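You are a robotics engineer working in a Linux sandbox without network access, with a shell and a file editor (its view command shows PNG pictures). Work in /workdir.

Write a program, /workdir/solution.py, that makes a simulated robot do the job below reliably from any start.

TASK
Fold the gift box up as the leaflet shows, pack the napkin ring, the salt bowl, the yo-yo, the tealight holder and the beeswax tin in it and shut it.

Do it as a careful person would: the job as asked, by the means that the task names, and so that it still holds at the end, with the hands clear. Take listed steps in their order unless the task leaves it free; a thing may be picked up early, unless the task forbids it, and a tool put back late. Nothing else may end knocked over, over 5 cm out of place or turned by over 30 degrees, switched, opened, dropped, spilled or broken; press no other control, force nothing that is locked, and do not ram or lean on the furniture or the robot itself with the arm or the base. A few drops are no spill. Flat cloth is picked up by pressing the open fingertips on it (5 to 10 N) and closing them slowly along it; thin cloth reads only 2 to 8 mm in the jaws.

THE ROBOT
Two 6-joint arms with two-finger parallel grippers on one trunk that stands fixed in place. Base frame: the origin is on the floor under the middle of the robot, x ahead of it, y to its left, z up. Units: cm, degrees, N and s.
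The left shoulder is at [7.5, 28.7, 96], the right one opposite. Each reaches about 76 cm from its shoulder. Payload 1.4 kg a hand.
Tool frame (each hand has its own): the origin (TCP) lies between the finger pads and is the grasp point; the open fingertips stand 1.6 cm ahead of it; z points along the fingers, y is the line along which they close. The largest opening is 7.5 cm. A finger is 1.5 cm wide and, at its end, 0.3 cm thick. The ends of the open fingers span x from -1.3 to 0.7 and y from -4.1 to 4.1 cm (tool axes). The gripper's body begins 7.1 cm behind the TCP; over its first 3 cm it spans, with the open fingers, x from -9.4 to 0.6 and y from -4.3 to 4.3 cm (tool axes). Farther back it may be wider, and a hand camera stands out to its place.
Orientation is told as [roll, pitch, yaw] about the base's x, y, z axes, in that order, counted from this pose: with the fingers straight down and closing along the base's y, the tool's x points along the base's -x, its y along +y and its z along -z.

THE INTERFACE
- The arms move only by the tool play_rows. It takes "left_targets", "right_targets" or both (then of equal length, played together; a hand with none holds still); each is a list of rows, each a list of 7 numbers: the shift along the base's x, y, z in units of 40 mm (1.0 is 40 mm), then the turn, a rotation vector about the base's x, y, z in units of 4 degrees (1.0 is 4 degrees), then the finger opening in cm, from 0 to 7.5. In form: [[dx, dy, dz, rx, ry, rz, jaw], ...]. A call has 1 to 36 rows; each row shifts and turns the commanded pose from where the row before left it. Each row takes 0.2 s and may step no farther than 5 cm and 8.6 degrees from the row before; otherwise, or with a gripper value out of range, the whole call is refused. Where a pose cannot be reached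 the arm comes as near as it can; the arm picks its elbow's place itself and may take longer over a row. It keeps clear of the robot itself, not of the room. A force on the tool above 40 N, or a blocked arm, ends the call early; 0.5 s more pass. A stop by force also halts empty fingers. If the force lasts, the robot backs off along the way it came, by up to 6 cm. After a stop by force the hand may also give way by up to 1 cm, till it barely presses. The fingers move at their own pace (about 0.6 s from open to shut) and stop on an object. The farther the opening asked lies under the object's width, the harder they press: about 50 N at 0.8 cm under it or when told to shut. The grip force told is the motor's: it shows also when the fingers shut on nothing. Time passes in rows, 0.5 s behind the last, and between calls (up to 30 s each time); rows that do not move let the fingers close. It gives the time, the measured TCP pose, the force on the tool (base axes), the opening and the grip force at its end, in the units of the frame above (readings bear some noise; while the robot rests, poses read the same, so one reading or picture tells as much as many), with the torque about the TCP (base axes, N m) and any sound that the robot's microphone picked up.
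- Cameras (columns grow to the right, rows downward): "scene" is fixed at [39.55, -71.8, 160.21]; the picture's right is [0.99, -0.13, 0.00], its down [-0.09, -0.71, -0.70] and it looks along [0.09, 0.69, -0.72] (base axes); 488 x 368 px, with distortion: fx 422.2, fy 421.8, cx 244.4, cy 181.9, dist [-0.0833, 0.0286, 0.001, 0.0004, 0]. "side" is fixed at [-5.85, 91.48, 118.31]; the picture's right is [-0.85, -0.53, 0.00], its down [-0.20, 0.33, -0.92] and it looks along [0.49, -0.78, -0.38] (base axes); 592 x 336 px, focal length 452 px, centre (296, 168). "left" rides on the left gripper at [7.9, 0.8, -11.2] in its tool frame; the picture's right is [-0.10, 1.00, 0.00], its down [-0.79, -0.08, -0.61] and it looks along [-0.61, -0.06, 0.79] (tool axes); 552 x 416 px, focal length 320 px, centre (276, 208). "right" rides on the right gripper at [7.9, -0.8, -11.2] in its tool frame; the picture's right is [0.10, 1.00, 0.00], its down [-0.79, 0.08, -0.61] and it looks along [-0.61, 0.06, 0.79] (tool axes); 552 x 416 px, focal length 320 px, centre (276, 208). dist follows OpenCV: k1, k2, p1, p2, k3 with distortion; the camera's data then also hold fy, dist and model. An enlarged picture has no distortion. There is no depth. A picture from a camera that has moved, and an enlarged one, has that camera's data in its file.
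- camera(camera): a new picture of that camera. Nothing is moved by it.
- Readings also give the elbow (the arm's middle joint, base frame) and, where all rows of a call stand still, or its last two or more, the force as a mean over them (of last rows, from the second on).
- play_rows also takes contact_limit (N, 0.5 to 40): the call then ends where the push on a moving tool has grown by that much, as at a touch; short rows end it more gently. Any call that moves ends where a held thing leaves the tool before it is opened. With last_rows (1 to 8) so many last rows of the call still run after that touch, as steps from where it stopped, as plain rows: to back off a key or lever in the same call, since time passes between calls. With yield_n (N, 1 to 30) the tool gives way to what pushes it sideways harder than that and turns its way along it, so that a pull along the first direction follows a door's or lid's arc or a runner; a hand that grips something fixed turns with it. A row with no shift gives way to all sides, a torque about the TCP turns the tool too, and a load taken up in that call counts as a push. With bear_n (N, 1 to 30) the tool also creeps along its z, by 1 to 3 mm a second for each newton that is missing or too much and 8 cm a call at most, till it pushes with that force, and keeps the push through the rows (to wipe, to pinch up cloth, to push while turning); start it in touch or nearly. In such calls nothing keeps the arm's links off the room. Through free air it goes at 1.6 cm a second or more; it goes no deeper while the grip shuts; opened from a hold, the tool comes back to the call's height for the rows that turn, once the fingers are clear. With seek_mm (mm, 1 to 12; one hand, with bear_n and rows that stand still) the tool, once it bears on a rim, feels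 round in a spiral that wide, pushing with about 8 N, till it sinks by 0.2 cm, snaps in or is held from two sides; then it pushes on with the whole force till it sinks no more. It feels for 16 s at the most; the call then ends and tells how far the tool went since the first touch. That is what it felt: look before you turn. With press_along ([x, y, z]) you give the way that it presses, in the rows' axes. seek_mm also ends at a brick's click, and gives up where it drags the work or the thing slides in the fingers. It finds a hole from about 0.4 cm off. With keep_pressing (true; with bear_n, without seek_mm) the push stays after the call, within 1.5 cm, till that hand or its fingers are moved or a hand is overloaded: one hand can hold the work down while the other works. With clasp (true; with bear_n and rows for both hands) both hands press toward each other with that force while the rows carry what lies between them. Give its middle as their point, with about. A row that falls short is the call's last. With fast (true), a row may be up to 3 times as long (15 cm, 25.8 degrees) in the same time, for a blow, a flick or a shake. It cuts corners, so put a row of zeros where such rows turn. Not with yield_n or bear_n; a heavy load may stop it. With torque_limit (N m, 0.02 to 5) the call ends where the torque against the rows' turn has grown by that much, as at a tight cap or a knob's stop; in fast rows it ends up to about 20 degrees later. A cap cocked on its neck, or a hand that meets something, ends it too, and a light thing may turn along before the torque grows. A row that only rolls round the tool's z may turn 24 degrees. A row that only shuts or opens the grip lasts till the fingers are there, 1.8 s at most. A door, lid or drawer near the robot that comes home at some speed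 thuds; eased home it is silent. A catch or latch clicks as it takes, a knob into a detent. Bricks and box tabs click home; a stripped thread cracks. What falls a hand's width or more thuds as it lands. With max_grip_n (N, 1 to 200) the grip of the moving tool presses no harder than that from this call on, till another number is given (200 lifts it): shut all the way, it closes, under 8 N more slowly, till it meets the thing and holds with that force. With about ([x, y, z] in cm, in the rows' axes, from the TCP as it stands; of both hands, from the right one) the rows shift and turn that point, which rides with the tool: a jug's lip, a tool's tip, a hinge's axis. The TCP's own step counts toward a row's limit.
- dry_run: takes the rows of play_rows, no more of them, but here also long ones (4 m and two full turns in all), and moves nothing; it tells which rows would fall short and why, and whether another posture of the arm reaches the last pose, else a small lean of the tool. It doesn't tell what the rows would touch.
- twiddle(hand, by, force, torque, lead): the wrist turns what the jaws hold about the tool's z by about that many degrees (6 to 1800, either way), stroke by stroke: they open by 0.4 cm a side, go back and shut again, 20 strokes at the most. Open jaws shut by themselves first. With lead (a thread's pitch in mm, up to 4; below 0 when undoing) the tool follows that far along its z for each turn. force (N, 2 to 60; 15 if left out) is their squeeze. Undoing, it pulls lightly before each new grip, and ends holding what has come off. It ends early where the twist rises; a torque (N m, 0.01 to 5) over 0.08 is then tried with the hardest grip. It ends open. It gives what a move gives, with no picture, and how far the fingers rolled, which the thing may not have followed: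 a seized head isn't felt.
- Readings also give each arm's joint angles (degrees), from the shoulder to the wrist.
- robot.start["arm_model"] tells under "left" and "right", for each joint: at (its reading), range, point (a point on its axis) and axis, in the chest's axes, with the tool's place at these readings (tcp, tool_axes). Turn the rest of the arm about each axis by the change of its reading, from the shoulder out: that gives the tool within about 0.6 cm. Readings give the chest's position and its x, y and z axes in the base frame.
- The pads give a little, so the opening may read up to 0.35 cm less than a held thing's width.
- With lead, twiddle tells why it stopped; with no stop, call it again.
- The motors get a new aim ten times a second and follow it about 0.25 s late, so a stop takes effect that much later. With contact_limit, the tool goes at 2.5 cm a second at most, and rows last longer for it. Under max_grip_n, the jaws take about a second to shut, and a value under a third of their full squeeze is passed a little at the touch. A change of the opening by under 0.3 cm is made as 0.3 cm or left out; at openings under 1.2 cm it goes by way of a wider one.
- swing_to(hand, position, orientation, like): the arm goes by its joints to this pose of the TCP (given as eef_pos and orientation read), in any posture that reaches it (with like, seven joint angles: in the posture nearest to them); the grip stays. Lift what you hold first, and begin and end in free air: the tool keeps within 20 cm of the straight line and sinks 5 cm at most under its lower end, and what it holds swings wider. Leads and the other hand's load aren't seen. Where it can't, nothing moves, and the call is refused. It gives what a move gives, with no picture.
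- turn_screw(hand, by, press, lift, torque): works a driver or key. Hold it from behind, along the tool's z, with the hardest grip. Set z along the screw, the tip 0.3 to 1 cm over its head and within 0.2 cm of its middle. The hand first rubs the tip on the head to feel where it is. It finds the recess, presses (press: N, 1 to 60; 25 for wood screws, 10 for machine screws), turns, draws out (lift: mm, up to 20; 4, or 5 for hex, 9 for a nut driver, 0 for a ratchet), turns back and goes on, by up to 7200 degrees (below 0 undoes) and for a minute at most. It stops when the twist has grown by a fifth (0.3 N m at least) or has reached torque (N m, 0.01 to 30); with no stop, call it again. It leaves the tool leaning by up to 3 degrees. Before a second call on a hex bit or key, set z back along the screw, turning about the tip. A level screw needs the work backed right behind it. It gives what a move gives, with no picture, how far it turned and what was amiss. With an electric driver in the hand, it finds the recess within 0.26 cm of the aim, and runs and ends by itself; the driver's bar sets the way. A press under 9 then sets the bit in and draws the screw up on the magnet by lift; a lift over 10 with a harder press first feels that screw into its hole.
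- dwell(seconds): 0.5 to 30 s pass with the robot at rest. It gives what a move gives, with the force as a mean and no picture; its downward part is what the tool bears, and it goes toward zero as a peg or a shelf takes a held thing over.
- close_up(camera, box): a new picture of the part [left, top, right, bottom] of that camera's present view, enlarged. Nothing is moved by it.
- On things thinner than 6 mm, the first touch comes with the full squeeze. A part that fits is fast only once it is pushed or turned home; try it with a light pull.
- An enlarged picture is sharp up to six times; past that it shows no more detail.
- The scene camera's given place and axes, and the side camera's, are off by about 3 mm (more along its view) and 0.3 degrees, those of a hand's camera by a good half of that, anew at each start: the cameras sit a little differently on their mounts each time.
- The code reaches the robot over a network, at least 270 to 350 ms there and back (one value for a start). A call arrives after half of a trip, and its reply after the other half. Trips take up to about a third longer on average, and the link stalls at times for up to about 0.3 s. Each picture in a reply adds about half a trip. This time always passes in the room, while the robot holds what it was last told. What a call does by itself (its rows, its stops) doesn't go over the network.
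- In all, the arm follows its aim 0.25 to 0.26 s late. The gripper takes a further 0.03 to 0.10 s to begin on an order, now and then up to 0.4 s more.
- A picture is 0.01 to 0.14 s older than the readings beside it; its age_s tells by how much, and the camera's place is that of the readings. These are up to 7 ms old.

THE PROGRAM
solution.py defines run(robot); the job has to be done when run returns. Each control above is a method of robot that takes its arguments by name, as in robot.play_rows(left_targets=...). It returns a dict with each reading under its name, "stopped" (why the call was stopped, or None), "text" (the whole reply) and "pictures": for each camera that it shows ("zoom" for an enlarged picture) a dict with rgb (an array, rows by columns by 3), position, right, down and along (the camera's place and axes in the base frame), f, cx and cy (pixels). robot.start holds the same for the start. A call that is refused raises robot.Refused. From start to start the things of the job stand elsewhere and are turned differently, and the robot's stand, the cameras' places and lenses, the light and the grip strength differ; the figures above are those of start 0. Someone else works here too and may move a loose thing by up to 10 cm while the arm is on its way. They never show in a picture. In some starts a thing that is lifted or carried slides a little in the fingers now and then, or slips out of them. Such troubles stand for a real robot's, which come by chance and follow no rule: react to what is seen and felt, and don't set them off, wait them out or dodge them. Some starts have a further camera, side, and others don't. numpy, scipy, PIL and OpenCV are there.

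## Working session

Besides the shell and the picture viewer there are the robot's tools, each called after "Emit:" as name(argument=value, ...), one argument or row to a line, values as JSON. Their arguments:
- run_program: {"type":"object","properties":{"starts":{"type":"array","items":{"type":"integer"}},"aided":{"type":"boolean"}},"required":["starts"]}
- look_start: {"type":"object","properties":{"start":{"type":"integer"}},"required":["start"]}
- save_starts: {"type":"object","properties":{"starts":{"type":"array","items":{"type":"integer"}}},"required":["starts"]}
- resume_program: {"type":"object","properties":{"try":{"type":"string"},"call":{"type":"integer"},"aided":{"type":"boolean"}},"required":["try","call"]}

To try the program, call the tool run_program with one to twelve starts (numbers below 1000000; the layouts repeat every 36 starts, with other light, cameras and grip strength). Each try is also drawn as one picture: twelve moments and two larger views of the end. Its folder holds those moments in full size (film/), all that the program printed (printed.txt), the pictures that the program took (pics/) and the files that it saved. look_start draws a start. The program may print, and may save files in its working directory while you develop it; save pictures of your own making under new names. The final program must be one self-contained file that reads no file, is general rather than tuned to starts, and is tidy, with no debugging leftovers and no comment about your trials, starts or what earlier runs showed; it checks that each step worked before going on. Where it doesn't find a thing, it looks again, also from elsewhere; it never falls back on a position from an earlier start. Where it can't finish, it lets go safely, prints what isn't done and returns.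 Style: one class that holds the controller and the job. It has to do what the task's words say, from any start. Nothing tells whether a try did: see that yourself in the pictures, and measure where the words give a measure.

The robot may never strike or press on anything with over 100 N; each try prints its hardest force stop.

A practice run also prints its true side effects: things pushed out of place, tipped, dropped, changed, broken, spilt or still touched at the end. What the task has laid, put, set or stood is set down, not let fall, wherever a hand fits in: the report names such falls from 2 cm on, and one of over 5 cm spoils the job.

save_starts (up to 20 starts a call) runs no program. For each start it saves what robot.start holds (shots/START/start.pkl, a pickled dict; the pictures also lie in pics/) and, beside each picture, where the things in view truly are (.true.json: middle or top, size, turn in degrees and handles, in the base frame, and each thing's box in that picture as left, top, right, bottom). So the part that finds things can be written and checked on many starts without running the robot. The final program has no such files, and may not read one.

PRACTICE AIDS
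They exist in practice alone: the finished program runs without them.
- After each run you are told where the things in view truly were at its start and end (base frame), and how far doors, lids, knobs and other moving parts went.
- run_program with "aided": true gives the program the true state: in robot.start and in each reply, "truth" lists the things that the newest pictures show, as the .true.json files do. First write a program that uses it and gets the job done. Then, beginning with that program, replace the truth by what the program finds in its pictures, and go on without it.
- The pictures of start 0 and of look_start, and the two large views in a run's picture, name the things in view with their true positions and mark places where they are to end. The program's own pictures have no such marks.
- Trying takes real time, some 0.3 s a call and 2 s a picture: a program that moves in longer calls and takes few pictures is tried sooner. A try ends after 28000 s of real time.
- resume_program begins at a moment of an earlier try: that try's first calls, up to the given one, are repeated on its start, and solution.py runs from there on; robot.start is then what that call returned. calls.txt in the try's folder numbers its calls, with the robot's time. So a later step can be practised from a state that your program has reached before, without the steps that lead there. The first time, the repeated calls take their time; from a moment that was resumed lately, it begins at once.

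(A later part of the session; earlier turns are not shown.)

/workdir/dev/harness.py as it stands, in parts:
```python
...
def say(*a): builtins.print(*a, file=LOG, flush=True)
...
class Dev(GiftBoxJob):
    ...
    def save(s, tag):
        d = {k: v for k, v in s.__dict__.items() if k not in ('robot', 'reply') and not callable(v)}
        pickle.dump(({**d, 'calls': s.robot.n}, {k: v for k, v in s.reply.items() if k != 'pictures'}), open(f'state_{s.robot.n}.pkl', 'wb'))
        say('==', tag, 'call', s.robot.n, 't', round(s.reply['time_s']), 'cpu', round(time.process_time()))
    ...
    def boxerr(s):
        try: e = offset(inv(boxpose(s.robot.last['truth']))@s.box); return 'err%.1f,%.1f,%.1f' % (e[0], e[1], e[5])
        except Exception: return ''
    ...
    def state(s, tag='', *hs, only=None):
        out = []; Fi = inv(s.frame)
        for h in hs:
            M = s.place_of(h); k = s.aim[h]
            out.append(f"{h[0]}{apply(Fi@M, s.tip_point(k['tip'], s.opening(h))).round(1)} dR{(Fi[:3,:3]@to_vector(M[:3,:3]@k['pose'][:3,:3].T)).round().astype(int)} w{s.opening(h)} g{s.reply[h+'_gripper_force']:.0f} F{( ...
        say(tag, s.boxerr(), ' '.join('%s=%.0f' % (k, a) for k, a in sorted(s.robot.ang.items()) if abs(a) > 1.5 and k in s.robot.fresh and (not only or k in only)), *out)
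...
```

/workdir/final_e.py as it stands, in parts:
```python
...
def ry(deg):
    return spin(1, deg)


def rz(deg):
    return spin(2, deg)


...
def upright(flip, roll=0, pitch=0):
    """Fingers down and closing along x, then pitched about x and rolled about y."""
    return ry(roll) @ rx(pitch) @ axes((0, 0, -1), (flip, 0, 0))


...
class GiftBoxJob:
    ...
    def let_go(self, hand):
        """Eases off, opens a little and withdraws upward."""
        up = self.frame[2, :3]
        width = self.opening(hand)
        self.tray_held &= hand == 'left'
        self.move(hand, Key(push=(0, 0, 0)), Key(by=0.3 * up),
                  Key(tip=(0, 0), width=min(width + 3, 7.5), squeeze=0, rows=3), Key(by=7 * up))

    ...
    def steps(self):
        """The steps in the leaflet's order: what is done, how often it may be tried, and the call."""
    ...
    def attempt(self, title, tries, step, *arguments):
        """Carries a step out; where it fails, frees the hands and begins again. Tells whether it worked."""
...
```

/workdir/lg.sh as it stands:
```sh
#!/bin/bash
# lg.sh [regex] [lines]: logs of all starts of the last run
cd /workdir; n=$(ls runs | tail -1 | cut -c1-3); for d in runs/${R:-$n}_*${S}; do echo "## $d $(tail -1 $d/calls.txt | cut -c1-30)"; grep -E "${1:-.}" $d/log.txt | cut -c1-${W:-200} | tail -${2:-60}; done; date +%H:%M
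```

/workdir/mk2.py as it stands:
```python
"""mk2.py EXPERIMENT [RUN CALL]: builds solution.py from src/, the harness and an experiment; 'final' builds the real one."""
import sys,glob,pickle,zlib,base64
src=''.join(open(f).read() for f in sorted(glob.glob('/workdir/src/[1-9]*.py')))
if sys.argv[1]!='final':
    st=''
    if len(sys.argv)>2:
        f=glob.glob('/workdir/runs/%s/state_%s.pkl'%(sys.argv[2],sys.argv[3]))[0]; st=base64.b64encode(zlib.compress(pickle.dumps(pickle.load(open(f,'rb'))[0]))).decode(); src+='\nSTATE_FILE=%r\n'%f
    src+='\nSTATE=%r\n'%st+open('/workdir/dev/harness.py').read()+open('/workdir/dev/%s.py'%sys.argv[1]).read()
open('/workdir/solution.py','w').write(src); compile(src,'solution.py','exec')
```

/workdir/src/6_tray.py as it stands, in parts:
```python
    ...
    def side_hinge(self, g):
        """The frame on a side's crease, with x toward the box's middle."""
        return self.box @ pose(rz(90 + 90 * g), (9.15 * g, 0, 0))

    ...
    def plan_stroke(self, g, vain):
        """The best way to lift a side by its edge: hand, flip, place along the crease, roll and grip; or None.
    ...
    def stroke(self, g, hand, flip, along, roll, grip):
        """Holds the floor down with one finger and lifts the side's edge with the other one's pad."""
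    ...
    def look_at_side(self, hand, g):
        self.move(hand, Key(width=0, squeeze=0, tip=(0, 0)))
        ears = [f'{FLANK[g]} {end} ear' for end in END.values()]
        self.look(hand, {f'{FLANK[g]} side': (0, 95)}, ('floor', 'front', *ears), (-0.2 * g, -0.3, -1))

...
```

```bash
cd /workdir && cat dev/harness.py; sed -n '/    def move(self/,/    def ease/p' solution.py | head -170; grep -n "def drawn_nearer" -A14 solution.py
```

```text
import pickle, time, traceback, base64, zlib
np.set_printoptions(precision=2, suppress=True, linewidth=250)
LOG = open('log.txt', 'w')
import builtins
def say(*a): builtins.print(*a, file=LOG, flush=True)
import sys
print = lambda *a: say('PRINT', *a, [f.name for f in traceback.extract_tb(sys.exc_info()[2]) if f.name not in ('g','mb','move','move_both','attempt','play')][-4:], [f.line[:60] for f in traceback.extract_tb(sys.exc_info()[2]) if 'self.move(' in f.line or 'self.travel(' in f.line][:1])
TRUE = {'left front ear':'LFE','right front ear':'RFE','left back ear':'LBE','right back ear':'RBE','left side':'LS','right side':'RS','front wall':'FW','wall top':'WT','inner wall':'IW','back wall':'BW','lid':'LID','left lid wing':'LW','right lid wing':'RW','lid flap':'FL'}
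MINE = {**TRUE, 'front':'FW','top':'WT','inner':'IW','back':'BW','left wing':'LW','right wing':'RW','flap':'FL'}
def boxpose(truth):
    d = {t['name']: t for t in truth}; c = np.array(d['gift box']['centre'])
    ref = {'left side':(-9.15,0),'right side':(9.15,0),'front wall':(0,-9.65),'back wall':(0,9.65)}
    A = [(0,0)]; B = [c[:2]]
    for k, v in ref.items():
        if 'gift box '+k in d: A.append(v); B.append(d['gift box '+k]['pivot'][:2])
    A = np.array(A)@[1,1j]; B = np.array(B)@[1,1j]
    y = np.angle(np.sum((B-B.mean())*np.conj(A-A.mean()))) if len(A) > 2 else np.radians(d['gift box']['yaw']); o = B.mean()-A.mean()*np.exp(1j*y)
    return on_table(o.real, o.imag, np.degrees(y))
class Spy:
    def __init__(s, robot): s.r = robot; s.start = robot.start; s.Refused = robot.Refused; s.n = 0; s.true = {}; s.ang = {}; s.last = robot.start; s.note()
    def note(s):
        s.fresh = set()
        for t in s.last.get('truth') or []:
            s.true[t['name']] = t
            if 'now' in t and t['name'][9:] in TRUE: s.ang[TRUE[t['name'][9:]]] = t['now']; s.fresh.add(TRUE[t['name'][9:]])
    def __getattr__(s, a):
        def call(**k):
            s.n += 1; r = s.last = getattr(s.r, a)(**k); s.note()
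            if a == 'swing_to': say('   > resync', k['hand'])
            for l in r.get('text', '').splitlines():
                if not l.startswith(('left_','right_','time_s','chest','truth','left joints','right joints','stops so far','taken')) and 'of its own' not in l: say('   >', s.n, l[:130])
            return r
        return call
class Dev(GiftBoxJob):
    def __init__(s, robot):
        super().__init__(Spy(robot))
        if STATE:
            d = pickle.loads(zlib.decompress(base64.b64decode(STATE))); s.robot.n = d.pop('calls'); s.edge = 26.0; s.end = -36.0; d.pop('packed', 0); s.__dict__.update(d)
    def save(s, tag):
        d = {k: v for k, v in s.__dict__.items() if k not in ('robot', 'reply') and not callable(v)}
        pickle.dump(({**d, 'calls': s.robot.n}, {k: v for k, v in s.reply.items() if k != 'pictures'}), open(f'state_{s.robot.n}.pkl', 'wb'))
        say('==', tag, 'call', s.robot.n, 't', round(s.reply['time_s']), 'cpu', round(time.process_time()))
    def make_view(s, camera, picture):
        v = super().make_view(camera, picture)
        pickle.dump({**{k: x for k, x in v.items() if k not in ('rgb', 'card')}, 'raw': cv2.imencode('.png', picture['rgb'])[1], 'clear': np.packbits(v['clear'] > 0), 'box': s.box, 'folds': dict(s.folds), 'gifts': dict(s.gifts), 'truth': s.robot.last.get('truth')}, open(f'view_{s.robot.n:03d}.pkl', 'wb'))
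        return v
    def solve_errors(s, *a):
        s.mis = super().solve_errors(*a); return s.mis
    def measure(s, view, box, free):
        s.cam = view['camera'][0]; return super().measure(view, box, free)
    def view_of(s, *a, **k):
        SHARE[0] = ''; return super().view_of(*a, **k)
    def believe(s, fit, enough):
        ok = super().believe(fit, enough); free = fit.folds
        say(' look', s.robot.n, s.cam, SHARE[0][:-1][-40:], '(%.1f,%.1f,%.0f)' % (*s.box[:2, 3], yaw_of(s.box)), s.boxerr(), ' '.join('%s=%.0f/%.0f' % (MINE[n], s.folds.get(n, 0), s.robot.ang.get(MINE[n], np.nan)) for n in free))
        return ok
    def boxerr(s):
        try: e = offset(inv(boxpose(s.robot.last['truth']))@s.box); return 'err%.1f,%.1f,%.1f' % (e[0], e[1], e[5])
        except Exception: return ''
    def gifterr(s):
        return ' '.join('%s:%.1f,%.1f' % (n[:4], *(p[:2, 3]-s.robot.true[n]['centre'][:2])) + (',%.0f' % ((yaw_of(p)-s.robot.true[n]['yaw']+45) % 90-45) if n[0] == 't' else '') for n, p in s.gifts.items() if n in s.robot.true)
    def state(s, tag='', *hs, only=None):
        out = []; Fi = inv(s.frame)
        for h in hs:
            M = s.place_of(h); k = s.aim[h]
            out.append(f"{h[0]}{apply(Fi@M, s.tip_point(k['tip'], s.opening(h))).round(1)} dR{(Fi[:3,:3]@to_vector(M[:3,:3]@k['pose'][:3,:3].T)).round().astype(int)} w{s.opening(h)} g{s.reply[h+'_gripper_force']:.0f} F{(Fi[:3,:3]@s.reply[h+'_contact_force']).round().astype(int)}")
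        say(tag, s.boxerr(), ' '.join('%s=%.0f' % (k, a) for k, a in sorted(s.robot.ang.items()) if abs(a) > 1.5 and k in s.robot.fresh and (not only or k in only)), *out)
def traced(s,name,only,part=slice(-4,None),watch=True):
    f=getattr(s,name)
    def g(*a,**k):
        m=s.move_both; tr=[]
        def mb(paths,**o):
            m(paths,**o); h=list(paths)[0]; tr.append('/'.join('%.0f'%s.robot.ang[n] if n in s.robot.fresh else '?' for n in only(*a))+'w%.1f'%s.opening(h)+'F%.0f'%norm(np.array(s.reply[h+'_contact_force'])))
        if watch: s.move_both=mb
        try: return f(*a,**k)
        finally:
            s.__dict__.pop('move_both',None); say(name,*[x for x in a if np.size(x)==1],*k.values(),' '.join(tr[part]))
    g.__name__=name
    setattr(s,name,g)
SHARE = ['']
_fit_box = fit_box
def fit_box(*a, **k):
    r = _fit_box(*a, **k); SHARE[0] += '%.2f%s ' % (r.share, ''.join('!' + MINE.get(n, n) for n in r.amiss)); return r
def run(robot):
    try: experiment(robot)
    except Exception as e: say('Error', repr(e)[:150], [(f.name, f.lineno) for f in traceback.extract_tb(e.__traceback__)][2:][-7:])
def zoom(s,tag,at=(0,-8,4),r=14):
    for cam in ('scene',):
        p=s.robot.start['pictures'].get(cam) or s.robot.camera(camera=cam)['pictures'][cam]
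        M=pose(axes(p['along'],p['down']),p['position']); c=apply(inv(M)@s.box,at); u,v=c[:2]/c[2]*p['f']+(p['cx'],p['cy']); k=r*p['f']/c[2]
        z=s.robot.close_up(camera=cam,box=[int(u-k),int(v-k*.7),int(u+k),int(v+k*.7)])['pictures']['zoom']; cv2.imwrite(f'z_{tag}.png',z['rgb'][...,::-1])
    for cam in HANDS: cv2.imwrite(f'z_{tag}_{cam}.png',s.robot.camera(camera=cam)['pictures'][cam]['rgb'][...,::-1])
def fine(s,only,pics=()):
    m=s.move_both; n=[0]
    def mb(paths,**o):
        h=list(paths)[0]; keys=paths[h]
        for i in range(len(keys)):
            m({h:keys[i:i+1]},**{k:v for k,v in o.items() if k!='hold' or i==len(keys)-1}); n[0]+=1
            s.state(' k%d'%n[0],h,only=only)
            if n[0] in pics: zoom(s,'%02d'%n[0])
    s.move_both=mb
_inside = GiftBoxJob.find_inside
def find_inside(s, names):
    _inside(s, names); say(' packed', s.robot.n, all(n in s.gifts for n in names), *['%s(%.1f,%.1f)' % (n[:4], *s.in_box(n)) for n in s.packed()])
Dev.find_inside = find_inside
_fit_gift = fit_gift
def fit_gift(view, ignored, name, near, *a):
    r = _fit_gift(view, ignored, name, near, *a); LAST[0] = r[0][:2, 3] - near
    if a: say(' edge?', name[:4], a, r[0][:2, 3], round(yaw_of(r[0])), round(r[1]))
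    return r
LAST = [0]
_below = GiftBoxJob.lies_below
def lies_below(s, hand, name):
    ok = _below(s, hand, name); R = s.aim[hand]['pose']
    say(' below', s.robot.n, name[:4], ok, 'dip%.0f' % np.degrees(np.arcsin(-R[2, 2])), 'off%.1f lat%.1f' % (norm(LAST[0]), LAST[0] @ R[:2, 1])); return ok
Dev.lies_below = lies_below
_send = GiftBoxJob.send
def send(s, targets, **l):
    t = _send(s, targets, **l)
    st = [f.name for f in traceback.extract_stack() if f.name not in ('g','mb','move','move_both','attempt','play','send','run','experiment')][-3:]
    F = ' '.join(h[0] + str((s.frame[:3,:3].T @ s.reply[h + '_contact_force']).round().astype(int)) + 'p' + str((s.frame[:3,:3].T @ s.aim[h]['push']).round().astype(int)) for h in targets)
    if t: say('STOP', s.robot.n, st, str(t)[:60], F)
    elif max(norm(np.array(s.reply[h + '_contact_force'])) for h in targets) > 24: say('HIGH', s.robot.n, st, F)
    return t
Dev.send = send
_carry = GiftBoxJob.carry
def carry(s, hand, name, *a):
    ok = _carry(s, hand, name, *a)
    say(' carry', s.robot.n, name[:4], ok, 'up%.2f' % (s.place_of(hand)[2, 3] - s.aim[hand]['pose'][2, 3]), 'F', s.reply[hand + '_contact_force'], 'w', s.opening(hand)); return ok
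Dev.carry = carry
_bare = GiftBoxJob.is_bare
def is_bare(s, hand, spot):
    ok = _bare(s, hand, spot); say(' bare', s.robot.n, spot[:2, 3], ok); return ok
Dev.is_bare = is_bare
    def move(self, hand, *keys, **options):
        self.move_both({hand: keys}, **options)

    def wait(self, seconds):
        self.reply = self.robot.dwell(seconds=seconds)

    def touch_down(self, hand, at, force):
        """Sets the tip down gently from above, then bears on it."""
        self.move(hand, Key(at=np.add(at, (0, 0, 1))), Key(by=(0, 0, -1.2), speed=0.4),
                  Key(at=at, push=(0, 0, -force)))

    def let_go(self, hand):
        """Eases off, opens a little and withdraws upward."""
        up = self.frame[2, :3]
        width = self.opening(hand)
        self.tray_held &= hand == 'left'
        self.move(hand, Key(push=(0, 0, 0)), Key(by=0.3 * up),
                  Key(tip=(0, 0), width=min(width + 3, 7.5), squeeze=0, rows=3), Key(by=7 * up))

    def free_hands(self):
        """Sets down whatever is held, lets go of it and withdraws."""
        for hand in HANDS:
            with contextlib.suppress(RuntimeError, self.robot.Refused):
                if self.aim[hand]['squeeze'] and self.carrier == hand:
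                    self.frame = np.eye(4)
                    height = self.place_of(hand)[2, 3] - TABLE - TIP
                    self.move(hand, Key(by=(0, 0, 0.5 - height), speed=0.4), contact_limit=6)
                elif hand == 'right' and self.tray_held:
                    self.bring_tray(*self.last_station(), 0)
            with contextlib.suppress(RuntimeError, self.robot.Refused):
                q = joints(hand, self.place_of(hand))[0]
                if self.clearance(hand, q[None], self.opening(hand), self.obstacles())[0, 1:3].min() < 2:
                    self.let_go(hand)
        self.carrier = None

    def obstacles(self):
        """A cloud of points on all that stands on the table."""
        rim = np.array([(3 * cos(a), 3 * sin(a), 2.5) for a in range(0, 360, 45)] + [(0, 0, 2.5)])
        clouds = [self.backdrop] + [apply(place, rim) for place in self.gifts.values()]
        return np.vstack(clouds if self.box is None else clouds + [box_points(self.box, self.folds)])

    def clearance(self, hand, q, width, points):
        """For each posture, its gaps to the robot's body, the table, the points and the other arm."""
        a, b = capsules(hand, q, width)
        other = OTHER[hand]
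        c, d = capsules(other, joints(other, self.aim[other]['pose'])[0], self.opening(other))
        arms = segment_gap(a[:, :, None], b[:, :, None], c, d) - RADIUS[:, None] - RADIUS
        thin = points[::4]
        wrist = segment_gap(a[:, 1:6, None], b[:, 1:6, None], thin, thin) - RADIUS[1:6, None]
        things = np.minimum(wrist.min((1, 2)), hand_gap(hand, tool(hand, q), width, points))
        table = (np.minimum(a, b)[..., 2] - RADIUS).min(1) - TABLE
        return np.stack([body_gap(hand, a, b), table, things, arms.min((1, 2))], 1)

    def plan(self, hand, start, goal, width):
        """A list of postures that leads clear of everything from the start to the goal."""
        points = self.obstacles()
        ends = self.clearance(hand, np.array([start, goal]), width, points)
        needed = np.minimum(ends.min(0) - 0.3, (2.5, 5.5, 2, 3.5))

        def line(a, b, step):
            return np.linspace(a, b, int(abs(b - a).max() / step) + 2)

        def free(a, b):
            return all((self.clearance(hand, line(a, b, step), width, points) >= needed).all()
                       for step in (15, 2.5))

        def nearest(tree, q):
            return min(tree, key=lambda branch: norm(branch[-1] - q))

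        trees, way = ([[start]], [[goal]]), [start, goal] if free(start, goal) else None
        for i in range(0 if way else 2500):
            guess = (start + goal) / 2 + self.random.normal(size=6) * min(10 + i, 50)
            guess = np.clip(guess, LOWEST + 9, HIGHEST - 9)
            branch = nearest(trees[i % 2], guess)
            guess = branch[-1] + (guess - branch[-1]) * 20 / max(abs(guess - branch[-1]).max(), 20)
            if free(branch[-1], guess):
                trees[i % 2].append(branch + [guess])
                meeting = nearest(trees[1 - i % 2], guess)
                if free(meeting[-1], guess):
                    way = (branch + [guess] + meeting[::-1])[::-1 if i % 2 else 1]
                    break
        if not way:
            raise RuntimeError(f'the {hand} arm finds no free way')
        postures = []
        while len(way) > 1:
            j = next(j for j in range(len(way) - 1, 0, -1) if j == 1 or free(way[0], way[j]))
            postures += list(line(way[0], way[j], 6)[1:])
            way = way[j:]
        return postures

    def travel(self, hand, key):
        """Takes the hand through free air to a key."""
        aim, goal = self.aim[hand], self.resolve(self.aim[hand], key)
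        end, margin = joints(hand, goal['pose'])
        if margin < -4:
            raise RuntimeError(f"the {hand} hand can't reach")
        way = self.plan(hand, joints(hand, aim['pose'])[0], end, aim['width'])
        keys = [Key(R=M[:3, :3], at=apply(M, (0, 0, TIP)), tip=(0, 0), speed=4.5, turn=8.3)
                for M in inv(self.frame) @ tool(hand, np.array(way))]
        self.move(hand, *keys[:-1], Key(keys[-1], rows=3), key)
        asked = self.sent[hand][0]
        astray = offset(inv(asked) @ self.reading(hand))
        if hand in self.unsure or norm(astray[:3]) > 0.9 or norm(astray[3:]) > 2:
            turn = Rotation.from_matrix(asked[:3, :3] @ FINGERS_DOWN).as_euler('xyz', degrees=True)
            self.reply = self.robot.swing_to(hand=hand, position=asked[:3, 3].tolist(),
                                             orientation=turn.tolist(),
                                             like=np.insert(self.posture[hand], 2, 0).tolist())
            self.command[hand] = asked
            self.unsure.discard(hand)

    def take_posture(self, hand, q, **jaws):
        M = inv(self.frame) @ tool(hand, q)
        self.travel(hand, Key(R=M[:3, :3], at=apply(M, (0, 0, TIP)), tip=(0, 0), **jaws))

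    def park(self, hand):
        """Takes the arm out of the other one's way."""
        rest = np.array((-35.0, 5, 90, 65, 90, 0))
        if abs(joints(hand, self.aim[hand]['pose'])[0] - rest).max() > 10:
            self.take_posture(hand, rest)

    def ease(self, hand, keys):
1507:    def drawn_nearer(self):
1508-        return self.box @ pose(p=(min(max(40, self.edge + 8.5) - self.box[0, 3], 0) / self.box[0, 0], 0, 0))
1509-
1510-    def workspace(self):
1511-        """Points on all of the table that the box, and the hand before its front wall, will pass over."""
1512-        stops = [self.box, self.drawn_nearer(), self.bench_for_strokes(1), self.bench(1), self.bench(-1)]
1513-        points = [box_points(a @ nudge(t * offset(inv(a) @ b)), {})
1514-                  for a, b in zip(stops, stops[1:]) for t in np.linspace(0, 1, 5)]
1515-        points += [box_points(station(*place), TRAY) for place in ((43, -9, 36), self.last_station())]
1516-        points.append(apply(self.bench(-1), list(itertools.product(range(-9, 2), range(-32, -19), [0]))))
1517-        return np.vstack(points)
1518-
1519-    def draw_nearer(self):
1520-        """Pulls the flat blank toward the robot with two fingertips behind its far edge."""
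1521-        goal = self.drawn_nearer()
```

```bash
cd /workdir && cat > dev/g7.py <<'E'
def experiment(robot):
    s=Dev(robot); done=getattr(s,'stepno',0)
    for s.stepno,st in list(enumerate(s.steps(),1))[done:3]:
        if not s.attempt(*st): say('GAVE UP',st[0]); return
        if s.stepno==1: say('cal',len(s.mis),s.mis.max().round(1),s.boxerr(),'edge',s.edge)
        s.save(st[0])
    s.folds.update({'left side':0,'right side':0})
    keys=s.stroke_keys; m=s.move_both
    def one(tilt, grip, along=0, flip=1):
        def k(g,flip,*a):
            r=keys(g,flip,*a); r[1]['R']=upright(flip,tilt); r[0]['R']=upright(flip,tilt+1); return r
        s.stroke_keys=k; n=[0]
        def mb(paths,**o):
            m(paths,**o)
            if o.get('hold') or any('push' in x for x in paths.get('left',())): s.state('  ', 'left', only=['RS'])
        s.move_both=mb
        say('stroke',tilt,grip,along,flip,s.plan_stroke(1,[]))
        try: s.stroke(1,'left',flip,along,30,grip)
        except RuntimeError as e: say('fail',e); s.let_go('left')
        s.move_both=m; s.look_at_side('left',1)
    for a in ((-4,18),(-4,14),(0,18),(-8,18),(3,18),(-11,18)):
        one(*a)
        if s.folds['right side']>8: break
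E
python3 mk2.py g7
```

```text
(no output)
```

Emit:
run_program(
  starts=[7046],
  aided=true,
)

```text
start 7046: the program ran to its end; ended at 716 s after 295 calls; force stops 2, the hardest at 40 N; side effects: none; picture: runs/137_start7046/film.png
truly, at the start (base frame, cm): gift box middle [40.3, 23.9, 74.1], turned 26.0 degrees; napkin ring middle [33.9, -14.8, 75.2], turned -87.0 degrees; gift box inside top [40.2, 24.0, 74.3], turned 26.0 degrees; salt bowl middle [39.8, -4.6, 75.2], turned -28.0 degrees; yo-yo middle [51.1, -4.0, 75.2], turned 11.0 degrees; tealight holder middle [44.4, -16.7, 75.2], turned -54.0 degrees; beeswax tin middle [28.0, -1.8, 75.0], turned -75.0 degrees; gift box left side middle [29.9, 18.7, 74.1], turned to 0.0 degrees (shut 90.0, open 0.0); gift box left front ear middle [35.4, 7.7, 74.1], turned to -0.0 degrees (shut 90.0, open 0.0); gift box front wall middle [45.7, 13.0, 74.1], turned to -0.0 degrees (shut 90.0, open 0.0); gift box wall top middle [46.9, 10.5, 74.1], turned to -0.0 degrees (shut 90.0, open 0.0); gift box inner wall middle [48.2, 8.1, 74.1], turned to 0.0 degrees (shut 90.0, open 0.0); gift box left back ear middle [24.5, 29.5, 74.1], turned to 0.0 degrees (shut 90.0, open 0.0); wax brush middle [41.0, -71.0, 77.7], turned -90.0 degrees; gift box back wall middle [34.9, 34.7, 74.1], turned to -0.0 degrees (shut 90.0, open 0.0); cork block middle [34.5, -71.0, 75.8], turned -90.0 degrees
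truly, at the end (base frame, cm): gift box middle [41.7, 24.1, 74.2], turned 26.0 degrees; napkin ring middle [53.1, -15.0, 75.2], turned -103.0 degrees; gift box inside top [41.6, 24.2, 74.3], turned 26.0 degrees; salt bowl middle [47.4, -20.8, 75.2], turned -57.0 degrees; yo-yo middle [61.3, -17.6, 75.2], turned -4.0 degrees; tealight holder middle [58.6, -7.9, 75.2], turned -60.0 degrees; beeswax tin middle [54.8, -23.0, 75.0], turned -120.0 degrees; gift box back wall middle [36.3, 34.9, 74.2], turned to -0.0 degrees (shut 90.0, open 0.0); gift box right back ear middle [46.7, 40.0, 74.2], turned to 0.2 degrees (shut 90.0, open 0.0); gift box right side middle [52.1, 29.2, 74.2], turned to -0.1 degrees (shut 90.0, open 0.0); gift box lid middle [31.2, 45.3, 74.2], turned to -0.0 degrees (shut 90.0, open 0.0); gift box right lid wing middle [40.5, 50.3, 74.2], turned to 0.0 degrees (shut 90.0, open 0.0); gift box left back ear middle [25.9, 29.7, 74.2], turned to 0.0 degrees (shut 90.0, open 0.0); wax brush middle [41.0, -71.0, 77.7], turned -90.0 degrees; gift box left side middle [31.3, 18.9, 74.2], turned to 0.0 degrees (shut 90.0, open 0.0); cork block middle [34.5, -71.0, 75.8], turned -90.0 degrees
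truly, parts that move: gift box left side turns from 90 (shut) to 0 (open) degrees: 0 at the start, 0 to 0 on the way, 0 at the end; gift box left front ear turns from 90 (shut) to 0 (open) degrees: -0 at the start, -0 to -0 on the way, -0 at the end; gift box front wall turns from 90 (shut) to 0 (open) degrees: -0 at the start, -0 to -0 on the way, 0 at the end; gift box wall top turns from 90 (shut) to 0 (open) degrees: -0 at the start, -0 to -0 on the way, -0 at the end; gift box inner wall turns from 90 (shut) to 0 (open) degrees: 0 at the start, 0 to 0 on the way, -0 at the end; gift box left back ear turns from 90 (shut) to 0 (open) degrees: 0 at the start, 0 to 0 on the way, 0 at the end; gift box back wall turns from 90 (shut) to 0 (open) degrees: -0 at the start, -0 to -0 on the way, -0 at the end; gift box right side turns from 90 (shut) to 0 (open) degrees: 0 at the start, -0.1 to 0.2 on the way, -0.1 at the end
```

```bash
cd /workdir && W=190 ./lg.sh . 70
```

```text
## runs/137_start7046 295 716.0 s camera
cal 22 1.0 err0.4,-0.3,-0.2 edge 22.0
== finding the blank call 79 t 180 cpu 9
== finding the gifts call 115 t 266 cpu 12
 bare 120 [ 53.5 -15. ] True
 below 129 napk True dip80 off0.1 lat-0.1
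 carry 133 napk True up-0.10 F [-0.7, 0.6, 0.4] w 4.45
 bare 138 [58.5 -8. ] True
 below 147 teal False dip65 off14.7 lat8.8
 edge? teal (False,) [ 53.3  -13.13] 19 3
 edge? teal (True,) [ 52.8 -13.2] 164 0
 bare 173 [58.5 -8. ] True
 below 182 teal True dip65 off0.1 lat0.1
 carry 186 teal True up0.00 F [0.7, 1.0, 3.7] w 5.35
 bare 191 [ 47.  -20.5] True
 below 200 salt True dip80 off0.1 lat0.0
 carry 204 salt True up-0.14 F [-0.6, -0.2, 1.6] w 5.03
 bare 209 [ 61.5 -17.5] True
 below 218 yo-y True dip65 off0.1 lat-0.0
 carry 222 yo-y True up-0.19 F [-2.4, -0.5, -0.9] w 5.08
 bare 227 [ 55. -23.] True
 below 236 bees True dip80 off0.1 lat-0.0
 carry 240 bees True up-0.20 F [-1.4, -0.6, 0.1] w 4.88
== making room call 241 t 541 cpu 19
stroke -4 18 0 1 ('left', -1, 0, 30, 18)
HIGH 244 ['one', 'stroke', 'touch_down'] l[ 7 -3 26]p[  0   0 -21]
   err0.4,-0.2,-0.1  l[ 2.2 -0.4  0.5] dR[-1  1  0] w7.41 g0 F[ 7 -3 26]
   err0.3,-0.2,-0.3  l[ 1.4 -0.2  0.5] dR[-1  2  0] w6.38 g12 F[ 1 -1 23]
   err-0.2,-0.2,-0.5  l[ 1.2 -0.6  0.4] dR[-2 -3 -1] w0.0 g29 F[ 3 -2 20]
   err-0.2,-0.2,-0.6  l[-1.1 -0.1  7.5] dR[0 0 0] w7.5 g0 F[-1  0 -2]
 look 251 l 0.99 (41.3,24.0,27) err0.4,-0.2,-0.1 RS=-0/0
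stroke -4 14 0 1 ('left', -1, 0, 30, 18)
HIGH 253 ['one', 'stroke', 'touch_down'] l[10 -4 22]p[  0   0 -18]
   err0.4,-0.2,-0.1  l[ 2.2 -0.3  0.6] dR[-1  0 -1] w7.43 g0 F[10 -4 22]
   err0.2,-0.2,-0.3  l[ 1.3 -0.2  0.5] dR[-1  2  0] w6.36 g11 F[-1 -1 20]
   err-0.3,-0.1,-0.7  l[ 0.9 -0.5  0.5] dR[-2 -3 -1] w0.0 g5 F[ 4 -2 16]
   err-0.2,-0.1,-0.6  l[-1.  -0.3  7.7] dR[0 0 1] w7.5 g0 F[ 0 -1 -2]
 look 260 l 1.00 (42.1,24.2,27) err0.6,-0.2,0.0 RS=1/0
stroke 0 18 0 1 ('left', -1, 0, 30, 18)
HIGH 262 ['one', 'stroke', 'touch_down'] l[ 2 -1 25]p[  0   0 -21]
   err0.6,-0.2,0.0  l[ 2.3 -0.2  0.5] dR[-1  0  0] w7.5 g0 F[ 2 -1 25]
   err0.4,-0.3,-0.1  l[ 1.7 -0.2  0.5] dR[0 0 0] w5.59 g7 F[ 4 -3 23]
   > 264 stopped in row 16 (left hand): the force on the tool passed its limit at 40 N (the readings are from after the stop); the commande
STOP 264 ['<module>', 'one', 'stroke'] stopped in row 16 (left hand): the force on the tool passed  l[ 0  2 -1]p[  0   0 -20]
fail stopped in row 16 (left hand): the force on the tool passed its limit at 40 N (the readings are from after the stop)
   err0.0,-0.2,-0.2  l[ 1.2 -0.6  7.9] dR[-2 -1  0] w2.99 g0 F[ 1 -1  0]
   > resync left
 look 270 l 1.00 (42.3,24.3,27) err0.3,-0.3,-0.3 RS=0/0
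stroke -8 18 0 1 ('left', -1, -6, 30, 18)
HIGH 272 ['one', 'stroke', 'touch_down'] l[ 8 -3 27]p[  0   0 -21]
   err0.3,-0.3,-0.3  l[ 2.  -0.3  1. ] dR[-1  1 -1] w7.37 g0 F[ 8 -3 27]
   err0.3,-0.3,-0.3  l[-0.4 -0.1  0.6] dR[-1  4  0] w4.78 g0 F[ 7 -3 22]
   err0.2,-0.3,-0.5  l[ 0.  -0.5  0.2] dR[-1  0  0] w0.0 g2 F[-2  0 14]
   err1.4,-0.2,1.0  l[-0.4 -0.2  7.2] dR[0 1 1] w7.5 g0 F[ 0  0 -1]
 look 279 l 0.99 (41.4,23.8,26) err0.3,-0.2,-0.3 RS=0/0
stroke 3 18 0 1 ('left', -1, 0, 30, 18)
HIGH 281 ['one', 'stroke', 'touch_down'] l[ 0 -2 25]p[  0   0 -21]
   err0.3,-0.2,-0.3  l[ 2.4 -0.2  0.5] dR[-1  0  0] w7.5 g0 F[ 0 -2 25]
   err0.1,-0.2,-0.3  l[ 2.1 -0.3  0.5] dR[ 0 -1  0] w5.17 g1 F[ 2 -1 24]
HIGH 283 ['<module>', 'one', 'stroke'] l[ 7 -3 24]p[  0   0 -20]
   err-0.4,-0.2,-0.4  l[ 2.  -0.6  0.3] dR[-2 -4 -2] w0.0 g15 F[ 7 -3 24]
   err-0.4,-0.1,-0.4  l[-0.6 -0.1  7.3] dR[0 0 1] w7.47 g0 F[-2  1 -1]
 look 288 l 1.00 (42.2,24.1,26) err0.4,-0.2,-0.1 RS=0/0
stroke -11 18 0 1 ('left', 1, -6, 30, 18)
   > 290 stopped in row 8 (left hand): the force on the tool passed its limit at 40 N (the readings are from after the stop); the commanded
STOP 290 ['one', 'stroke', 'touch_down'] stopped in row 8 (left hand): the force on the tool passed i l[-1  0  0]p[  0   0 -21]
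fail stopped in row 8 (left hand): the force on the tool passed its limit at 40 N (the readings are from after the stop)
   err0.4,-0.2,-0.1  l[-1.8  0.1  7.9] dR[0 0 0] w7.48 g0 F[2 0 0]
 look 295 l 1.00 (42.2,24.1,26) err0.5,-0.1,-0.0 RS=1/-0
00:46
```

```bash
cd /workdir && cat > dev/g8.py <<'E'
def experiment(robot):
    global upright
    s=Dev(robot)
    s.folds.update({'left side':0,'right side':0})
    keys=s.stroke_keys; m=s.move_both; up=upright
    def one(g,tilt,grip,pitch=0,yaw=0,along=0,flip=1,hand='left'):
        global upright
        upright=lambda f,r=0,p=0: ry(r)@rz(yaw)@up(f,0,pitch)
        def k(g,flip,*a):
            r=keys(g,flip,*a); r[1]['R']=upright(flip,tilt); r[0]['R']=upright(flip,tilt+1); return r
        s.stroke_keys=k
        def mb(paths,**o):
            m(paths,**o)
            if o.get('hold'): s.state('  ', hand, only=['RS'])
        s.move_both=mb
        say('stroke',g,tilt,grip,pitch,yaw,along,flip)
        s.frame=s.side_hinge(g)
        try: s.stroke(g,hand,flip,along,30,grip)
        except RuntimeError as e: say('fail',str(e)[:40]); s.let_go(hand)
        s.move_both=m; upright=up; s.stroke_keys=keys; s.look_at_side(hand,g)
    say('ways',s.plan_stroke(1,[]),s.plan_stroke(-1,[]))
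    for a in ((1,-4,18,6),(1,-4,18,-6),(1,-4,18,0,6),(1,-4,18,0,-6),(1,-6,18),(1,-2,18),(1,-4,9)):
        one(*a)
        if s.folds['right side']>8: break
    w=s.plan_stroke(-1,[])
    if w: one(-1,-4,18,0,0,w[2],w[1],w[0])
E
python3 mk2.py g8 137_start7046 241
```

```text
(no output)
```

Emit:
resume_program(
  try="137_start7046",
  call=241,
  aided=true,
)

```text
start 7046: the program ran to its end; ended at 735 s after 55 calls; force stops 0; side effects: none; picture: runs/138_start7046/film.png
truly, at the start (base frame, cm): gift box middle [40.3, 23.9, 74.1], turned 26.0 degrees; napkin ring middle [33.9, -14.8, 75.2], turned -87.0 degrees; gift box inside top [40.2, 24.0, 74.3], turned 26.0 degrees; salt bowl middle [39.8, -4.6, 75.2], turned -28.0 degrees; yo-yo middle [51.1, -4.0, 75.2], turned 11.0 degrees; tealight holder middle [44.4, -16.7, 75.2], turned -54.0 degrees; beeswax tin middle [28.0, -1.8, 75.0], turned -75.0 degrees; gift box left side middle [29.9, 18.7, 74.1], turned to 0.0 degrees (shut 90.0, open 0.0); gift box left front ear middle [35.4, 7.7, 74.1], turned to -0.0 degrees (shut 90.0, open 0.0); gift box front wall middle [45.7, 13.0, 74.1], turned to -0.0 degrees (shut 90.0, open 0.0); gift box wall top middle [46.9, 10.5, 74.1], turned to -0.0 degrees (shut 90.0, open 0.0); gift box inner wall middle [48.2, 8.1, 74.1], turned to 0.0 degrees (shut 90.0, open 0.0); gift box left back ear middle [24.5, 29.5, 74.1], turned to 0.0 degrees (shut 90.0, open 0.0); wax brush middle [41.0, -71.0, 77.7], turned -90.0 degrees; gift box back wall middle [34.9, 34.7, 74.1], turned to -0.0 degrees (shut 90.0, open 0.0); cork block middle [34.5, -71.0, 75.8], turned -90.0 degrees
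truly, at the end (base frame, cm): gift box middle [41.5, 23.6, 74.2], turned 27.0 degrees; napkin ring middle [53.1, -15.0, 75.2], turned -103.0 degrees; gift box inside top [41.4, 23.7, 74.3], turned 27.0 degrees; salt bowl middle [47.4, -20.8, 75.2], turned -57.0 degrees; yo-yo middle [61.3, -17.6, 75.2], turned -4.0 degrees; tealight holder middle [58.6, -7.9, 75.2], turned -60.0 degrees; beeswax tin middle [54.8, -23.0, 75.0], turned -120.0 degrees; gift box left back ear middle [25.7, 29.1, 74.7], turned to 0.0 degrees (shut 90.0, open 0.0); gift box left side middle [31.2, 18.3, 74.7], turned to 11.9 degrees (shut 90.0, open 0.0); gift box back wall middle [36.0, 34.4, 74.2], turned to 0.0 degrees (shut 90.0, open 0.0); gift box left front ear middle [36.7, 7.4, 74.7], turned to 0.0 degrees (shut 90.0, open 0.0); gift box left lid wing middle [21.1, 40.2, 74.2], turned to 0.0 degrees (shut 90.0, open 0.0); gift box lid middle [30.7, 44.7, 74.2], turned to -0.0 degrees (shut 90.0, open 0.0); wax brush middle [41.0, -71.0, 77.7], turned -90.0 degrees; gift box front wall middle [47.0, 12.8, 74.2], turned to 0.1 degrees (shut 90.0, open 0.0); cork block middle [34.5, -71.0, 75.8], turned -90.0 degrees
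truly, parts that move: gift box left side turns from 90 (shut) to 0 (open) degrees: 0 at the start, 0 to 11.9 on the way, 11.9 at the end; gift box left front ear turns from 90 (shut) to 0 (open) degrees: -0 at the start, -0 to -0 on the way, 0 at the end; gift box front wall turns from 90 (shut) to 0 (open) degrees: -0 at the start, -0 to 0.3 on the way, 0.1 at the end; gift box wall top turns from 90 (shut) to 0 (open) degrees: -0 at the start, -0 to -0 on the way, -0 at the end; gift box inner wall turns from 90 (shut) to 0 (open) degrees: 0 at the start, 0 to 0 on the way, -0 at the end; gift box left back ear turns from 90 (shut) to 0 (open) degrees: 0 at the start, 0 to 0 on the way, 0 at the end; gift box back wall turns from 90 (shut) to 0 (open) degrees: -0 at the start, -0 to -0 on the way, 0 at the end; gift box right side turns from 90 (shut) to 0 (open) degrees: 0 at the start, 0 to 8.9 on the way, 8.7 at the end
```

```bash
cd /workdir && W=150 ./lg.sh '^stroke|^ways|^   err|look|fail|rror' 70
```

```text
## runs/138_start7046 296 734.6 s camera
ways ('left', -1, 0, 30, 18) ('left', 1, 3, 30, 18)
stroke 1 -4 18 6 0 0 1
   err0.4,-0.2,-0.1  l[ 1.3 -0.1  0.5] dR[-1  2 -1] w6.12 g10 F[ 1 -1 21]
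   err0.0,-0.2,-0.6  l[ 0.8 -0.6  0.4] dR[-2 -2 -1] w0.0 g20 F[ 1 -1 18]
 look 251 l 1.00 (41.0,23.9,26) err0.3,-0.2,-0.3 RS=-0/0
stroke 1 -4 18 -6 0 0 1
   err0.2,-0.1,-0.2  l[ 1.4 -0.3  0.6] dR[-2  2  0] w6.57 g16 F[ 1 -1 23]
   err-0.2,-0.1,-0.6  l[ 1.2 -0.5  0.5] dR[-2 -4 -1] w0.0 g46 F[ 5 -2 23]
 look 260 l 1.00 (41.8,24.1,27) err0.5,-0.3,-0.1 RS=1/0
stroke 1 -4 18 0 6 0 1
   err0.4,-0.3,-0.2  l[ 1.4 -0.4  0.5] dR[-1  2 -1] w6.35 g13 F[ 3 -2 22]
   err-0.2,-0.3,-0.4  l[ 1.1 -1.   0.4] dR[-3 -3 -3] w0.0 g20 F[ 5 -1 22]
 look 269 l 1.00 (42.3,24.3,27) err0.4,-0.2,-0.2 RS=0/1
stroke 1 -4 18 0 -6 0 1
   err0.3,-0.2,-0.2  l[ 1.4 -0.2  0.5] dR[-1  2  0] w6.56 g14 F[ 1 -2 22]
   err-0.3,-0.1,-0.6  l[ 1.2 -0.5  0.4] dR[-2 -4 -1] w0.0 g45 F[ 4 -3 21]
 look 278 l 0.99 (42.9,24.5,28) err0.3,-0.2,-0.3 RS=-0/1
stroke 1 -6 18 0 0 0 1
   err0.3,-0.2,-0.3  l[ 0.2 -0.1  0.5] dR[-1  3  0] w5.28 g17 F[ 3 -1 23]
   err0.3,-0.2,-0.3 RS=9 l[ 0.3 -0.6  0.4] dR[-1 -1  0] w0.0 g0 F[ 1 -1 17]
 look 287 l 1.00 (42.4,24.0,27) err0.5,-0.2,-0.1 RS=9/9
stroke -1 -4 18 0 0 6 1
   err0.7,-0.2,-0.1 RS=9 l[1.7 6.1 0.5] dR[0 2 0] w6.93 g15 F[-4  1 27]
   err1.1,-0.0,0.1 RS=9 l[1.3 5.6 0.5] dR[-1 -5 -2] w0.01 g0 F[ 0  1 18]
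 look 296 l 1.00 (42.0,23.7,27) err0.6,-0.2,-0.3 LS=11/12
00:56
```

```bash
cd /workdir && sed -n '/    def locate/,/    def identify/p' solution.py | head -30; grep -n "^GIFTS" -A12 solution.py; sed -n '/^def hand_gap/,/^def /p' solution.py; sed -n '/^def fit_rim/,/^class /p' solution.py | head -40; sed -n '/def __init__(self, robot)/,/def /p' solution.py | head -30; grep -h "^stroke" runs/135_*/log.txt runs/12[0-8]_*/log.txt 2>/dev/null | awk '{a=$NF; sub(/w.*/,"",a); if (a+0<6) v++; else n++} END {print v" vain-flat of "v+n}'; head -c 1500 mock2.py
```

```text
    def locate(self, view, name, near):
        return fit_gift(view, self.known_pixels(view, set(self.gifts) - {name}), name, near)[0]

    def scan(self, hand, xs, ys):
        """Views, one after the other, of what has not been seen yet of this part of the table."""
        unseen = np.array(list(itertools.product(range(*xs, 4), range(*ys, 4), [TABLE])))
        self.park(OTHER[hand])
        self.move(hand, Key(width=0, squeeze=0))
        while len(unseen) > 2:
            patch = max(norm(unseen[:, None] - unseen) < 21, key=sum)
            view = self.view_of(hand, unseen[patch], ((unseen[patch, 0].mean() - 30) / 45, 0, -1), 42)
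            yield view
            clear = cv2.erode(view['clear'], np.ones((51, 51)), borderValue=0)
            seen = sample(clear, pixels(view, apply(inv(view['pose']), unseen[None])))[0] > 0.5
            unseen = unseen[~seen if seen.any() else ~patch]

    def identify(self, views, tolerance=3):
358:GIFTS = {
359-    'napkin ring': dict(width=4.5, hull=turned((2.1, 0), (2.3, 1.2), (2.1, 2.4)), tint=(0.23, 0.1, -0.3),
360-                        looks=(0.39, 0.33, -0.04, 18, 0), vary=(0.08, 0.09, 0.25, 8, 0.16)),
361-    'tealight holder': dict(width=5.4, square=True, tint=(-0.09, -0.07, 0.8),
362-                            hull=np.array(list(itertools.product((-2.7, 2.7), (-2.7, 2.7), (0, 2.4)))),
363-                            looks=(0.05, 0.17, 0.68, 30.5, 0), vary=(0.035, 0.07, 0.22, 3.5, 0.13)),
364-    'salt bowl': dict(width=5.25, hull=turned((1.9, 0), (2.55, 1.2), (2.65, 2.3)), tint=(0.06, 0.14, 0.05),
365-                      looks=(0.21, 0.39, 0.15, 28, 0), vary=(0.04, 0.07, 0.22, 3.5, 0.16)),
366-    'yo-yo': dict(width=5.2, hull=turned((2.1, 0), (2.6, 0.4), (2.6, 2), (2.1, 2.4)), tint=(0.6, -0.02, -0.28),
367-                  looks=(0.72, 0.19, -0.09, 27, 0), vary=(0.12, 0.06, 0.2, 4, 0.2)),
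368-    'beeswax tin': dict(width=5.0, hull=turned((2.45, 2)), tint=(-0.06, 0.42, 0.66),
369-                        looks=(0.05, 0.55, 0.82, 20.3, 0), vary=(0.07, 0.28, 0.22, 3.5, 0.16))}
370-
def hand_gap(hand, M, width, points):
    """Clearance of the fingers, the gripper's body and its camera from a cloud of points."""
    local = (points - M[..., None, :3, 3]) @ M[..., :3, :3]
    x, y, z = np.moveaxis(local, -1, 0)
    back, out = TIP - z, abs(y) - width / 2
    finger = np.max([-out, 0.96 * (out - 0.3 - 0.27 * back), x - 0.6,
                     -0.77 * (x + 0.6 + 0.84 * back), -back, back - 8.7], 0)
    body = np.max([x - 0.6, -9.4 - x, abs(y) - 5.3, z + 7.1, -10.2 - z], 0)
    camera = norm(local - MOUNT[hand][:3, 3]) - 2
    return np.min([finger, body, camera], 0).min(-1)


# ----------------------------------------------------------------------------------- the box

THICKNESS = 0.3
WALL = 4.88
STANDING = 55                                # a side that has come up this far can be handled
FLANK = {-1: 'left', 1: 'right'}
END = {-1: 'front', 1: 'back'}


def cut_panels():
def fit_rim(view, box, name, gifts):
    """The pose of a gift on the box's floor, from its rim's contrast and tint; None if none shows.

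    It is sought away from the other gifts, and a fainter rim will do where it is taken to be.
    """
    gift, span = GIFTS[name], np.arange(-7, 7.1, 0.25)
    square = 'square' in gift
    x, y, yaw = np.array(list(itertools.product(span, span, range(0, 90, 10 if square else 90)))).T
    places = box @ pose(rz(yaw), np.stack([x, y, np.full_like(x, THICKNESS)], -1))
    rim = turned((1, 0))
    rim = rim / abs(rim).max(1, keepdims=True) if square else rim
    to_camera = (inv(view['pose']) @ places)[:, None]

    def step(inside, outside):
        inner, outer = (sample(np.log(view['rgb'] + 10), pixels(view, apply(to_camera, rim * radius + (0, 0, 1.6))))
                        for radius in (gift['width'] / 2 - inside, gift['width'] / 2 + outside))
        return inner - outer

    contrast = np.percentile(norm(step(0.2, 0.25)), (15, 30, 45), axis=1).mean(0) / (0.65 if square else 0.31)
    tints, weights = step(0.35, 0.4) @ ((1, 0, 0), (-1, 1, 1), (0, -1, 0)), np.array((1, 1, 0.06))
    likeness = np.maximum(1 - norm((tints - gift['tint']) * weights) / norm(gift['tint'] * weights), 0)
    score = np.sqrt(contrast * likeness.mean(1))
    for other, place in gifts.items():
        away = norm(places[:, :3, 3] - place[:3, 3])
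        score += 0.12 * (away < 1) if other == name else -9 * (away < 3.5)
    return places[np.argmax(score)] if score.max() > 0.56 else None


Key = dict


class GiftBoxJob:
    def __init__(self, robot):
        self.robot = robot
        self.reply = robot.start
        self.frame = np.eye(4)
        self.error = {hand: USUAL_ERROR.copy() for hand in HANDS}
        self.command = {hand: self.reading(hand) for hand in HANDS}
        self.unsure = set()                  # hands whose commanded pose is known only roughly
        self.aim, self.sent, self.posture = {}, {}, {}
        self.heading = {hand: np.zeros(6) for hand in HANDS}
        self.heard = []
        self.random = np.random.default_rng(0)
        for hand in HANDS:
            self.adopt(hand)
        self.colours = {}
        self.box = None
        self.folds = {}
        self.gifts = {}
        self.dropped = set()                 # gifts that have slipped from the jaws
        self.carrier = None
        self.tray_held = False
        self.bare = self.edge = self.end = None
        self.backdrop = np.array(list(itertools.product([52], range(-24, 57, 3), range(74, 105, 3))))

    # -------------------------------------------------------------------------------- moving

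    def reading(self, hand):
32 vain-flat of 257
"""Kinematic stand-in with flat-shaded pictures: mock2.py START"""
import sys,os,json,glob,pickle,time
D='/tmp/mock/'+sys.argv[1]; os.makedirs(D,exist_ok=True); os.chdir(D); os.system('rm -f *.pkl')
exec(compile(open(os.environ.get('SRC','/workdir/solution.py')).read(),'/workdir/solution.py','exec'))
JOB=[]; _init=GiftBoxJob.__init__
def init(s,r): JOB[:]=[s]; _init(s,r)
GiftBoxJob.__init__=init
_stroke=GiftBoxJob.stroke
def stroke(s,g,*a,**k):
    _stroke(s,g,*a,**k); s.folds[FLANK[g]+' side']+=20; s.box=s.box@pose(p=(-g*0.7,0,0))
GiftBoxJob.stroke=stroke
ENDS={0:-46,1:-45.5,2:-35,3:-45.5,4:-36,5:-51,6:-51,7:-50.5,9:-46,11:-35.5,17:-51,18:-51,22:-46,23:-31,24:-46,26:-31,27:-36,29:-46,30:-45.5,31:-36,32:-31,33:-36.5,34:-35.5}
class Mock:
    class Refused(Exception): pass
    def __init__(s,n):
        s.start=pickle.load(open(f'/workdir/shots/{n}/start.pkl','rb')); d={t['name']:t for f in glob.glob(f'/workdir/shots/{n}/pics/*.true.json') for t in json.load(open(f))['things']}
        s.start['truth']=list(d.values()); s.box=boxpose(s.start['truth']); s.gifts={k:on_table(*d[k]['centre'][:2],d[k]['yaw']) for k in GIFTS}
        if 'STATE_FILE' in globals(): s.start.update(pickle.load(open(STATE_FILE,'rb'))[1])
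        s.st=dict(s.start,text='',stopped=None); s.n=0; s.moved=False; s.end=ENDS.get(n,-41); s.edge=json.load(open('/workdir/dev/edges.json'))[n%36]; s.foot=float(os.environ.get('FOOT',max(54,s.box[0,3]+22,s.edge+37,*[M[0,3]+8 for M in s.gifts.values() if M[1,3]>-5])))
```

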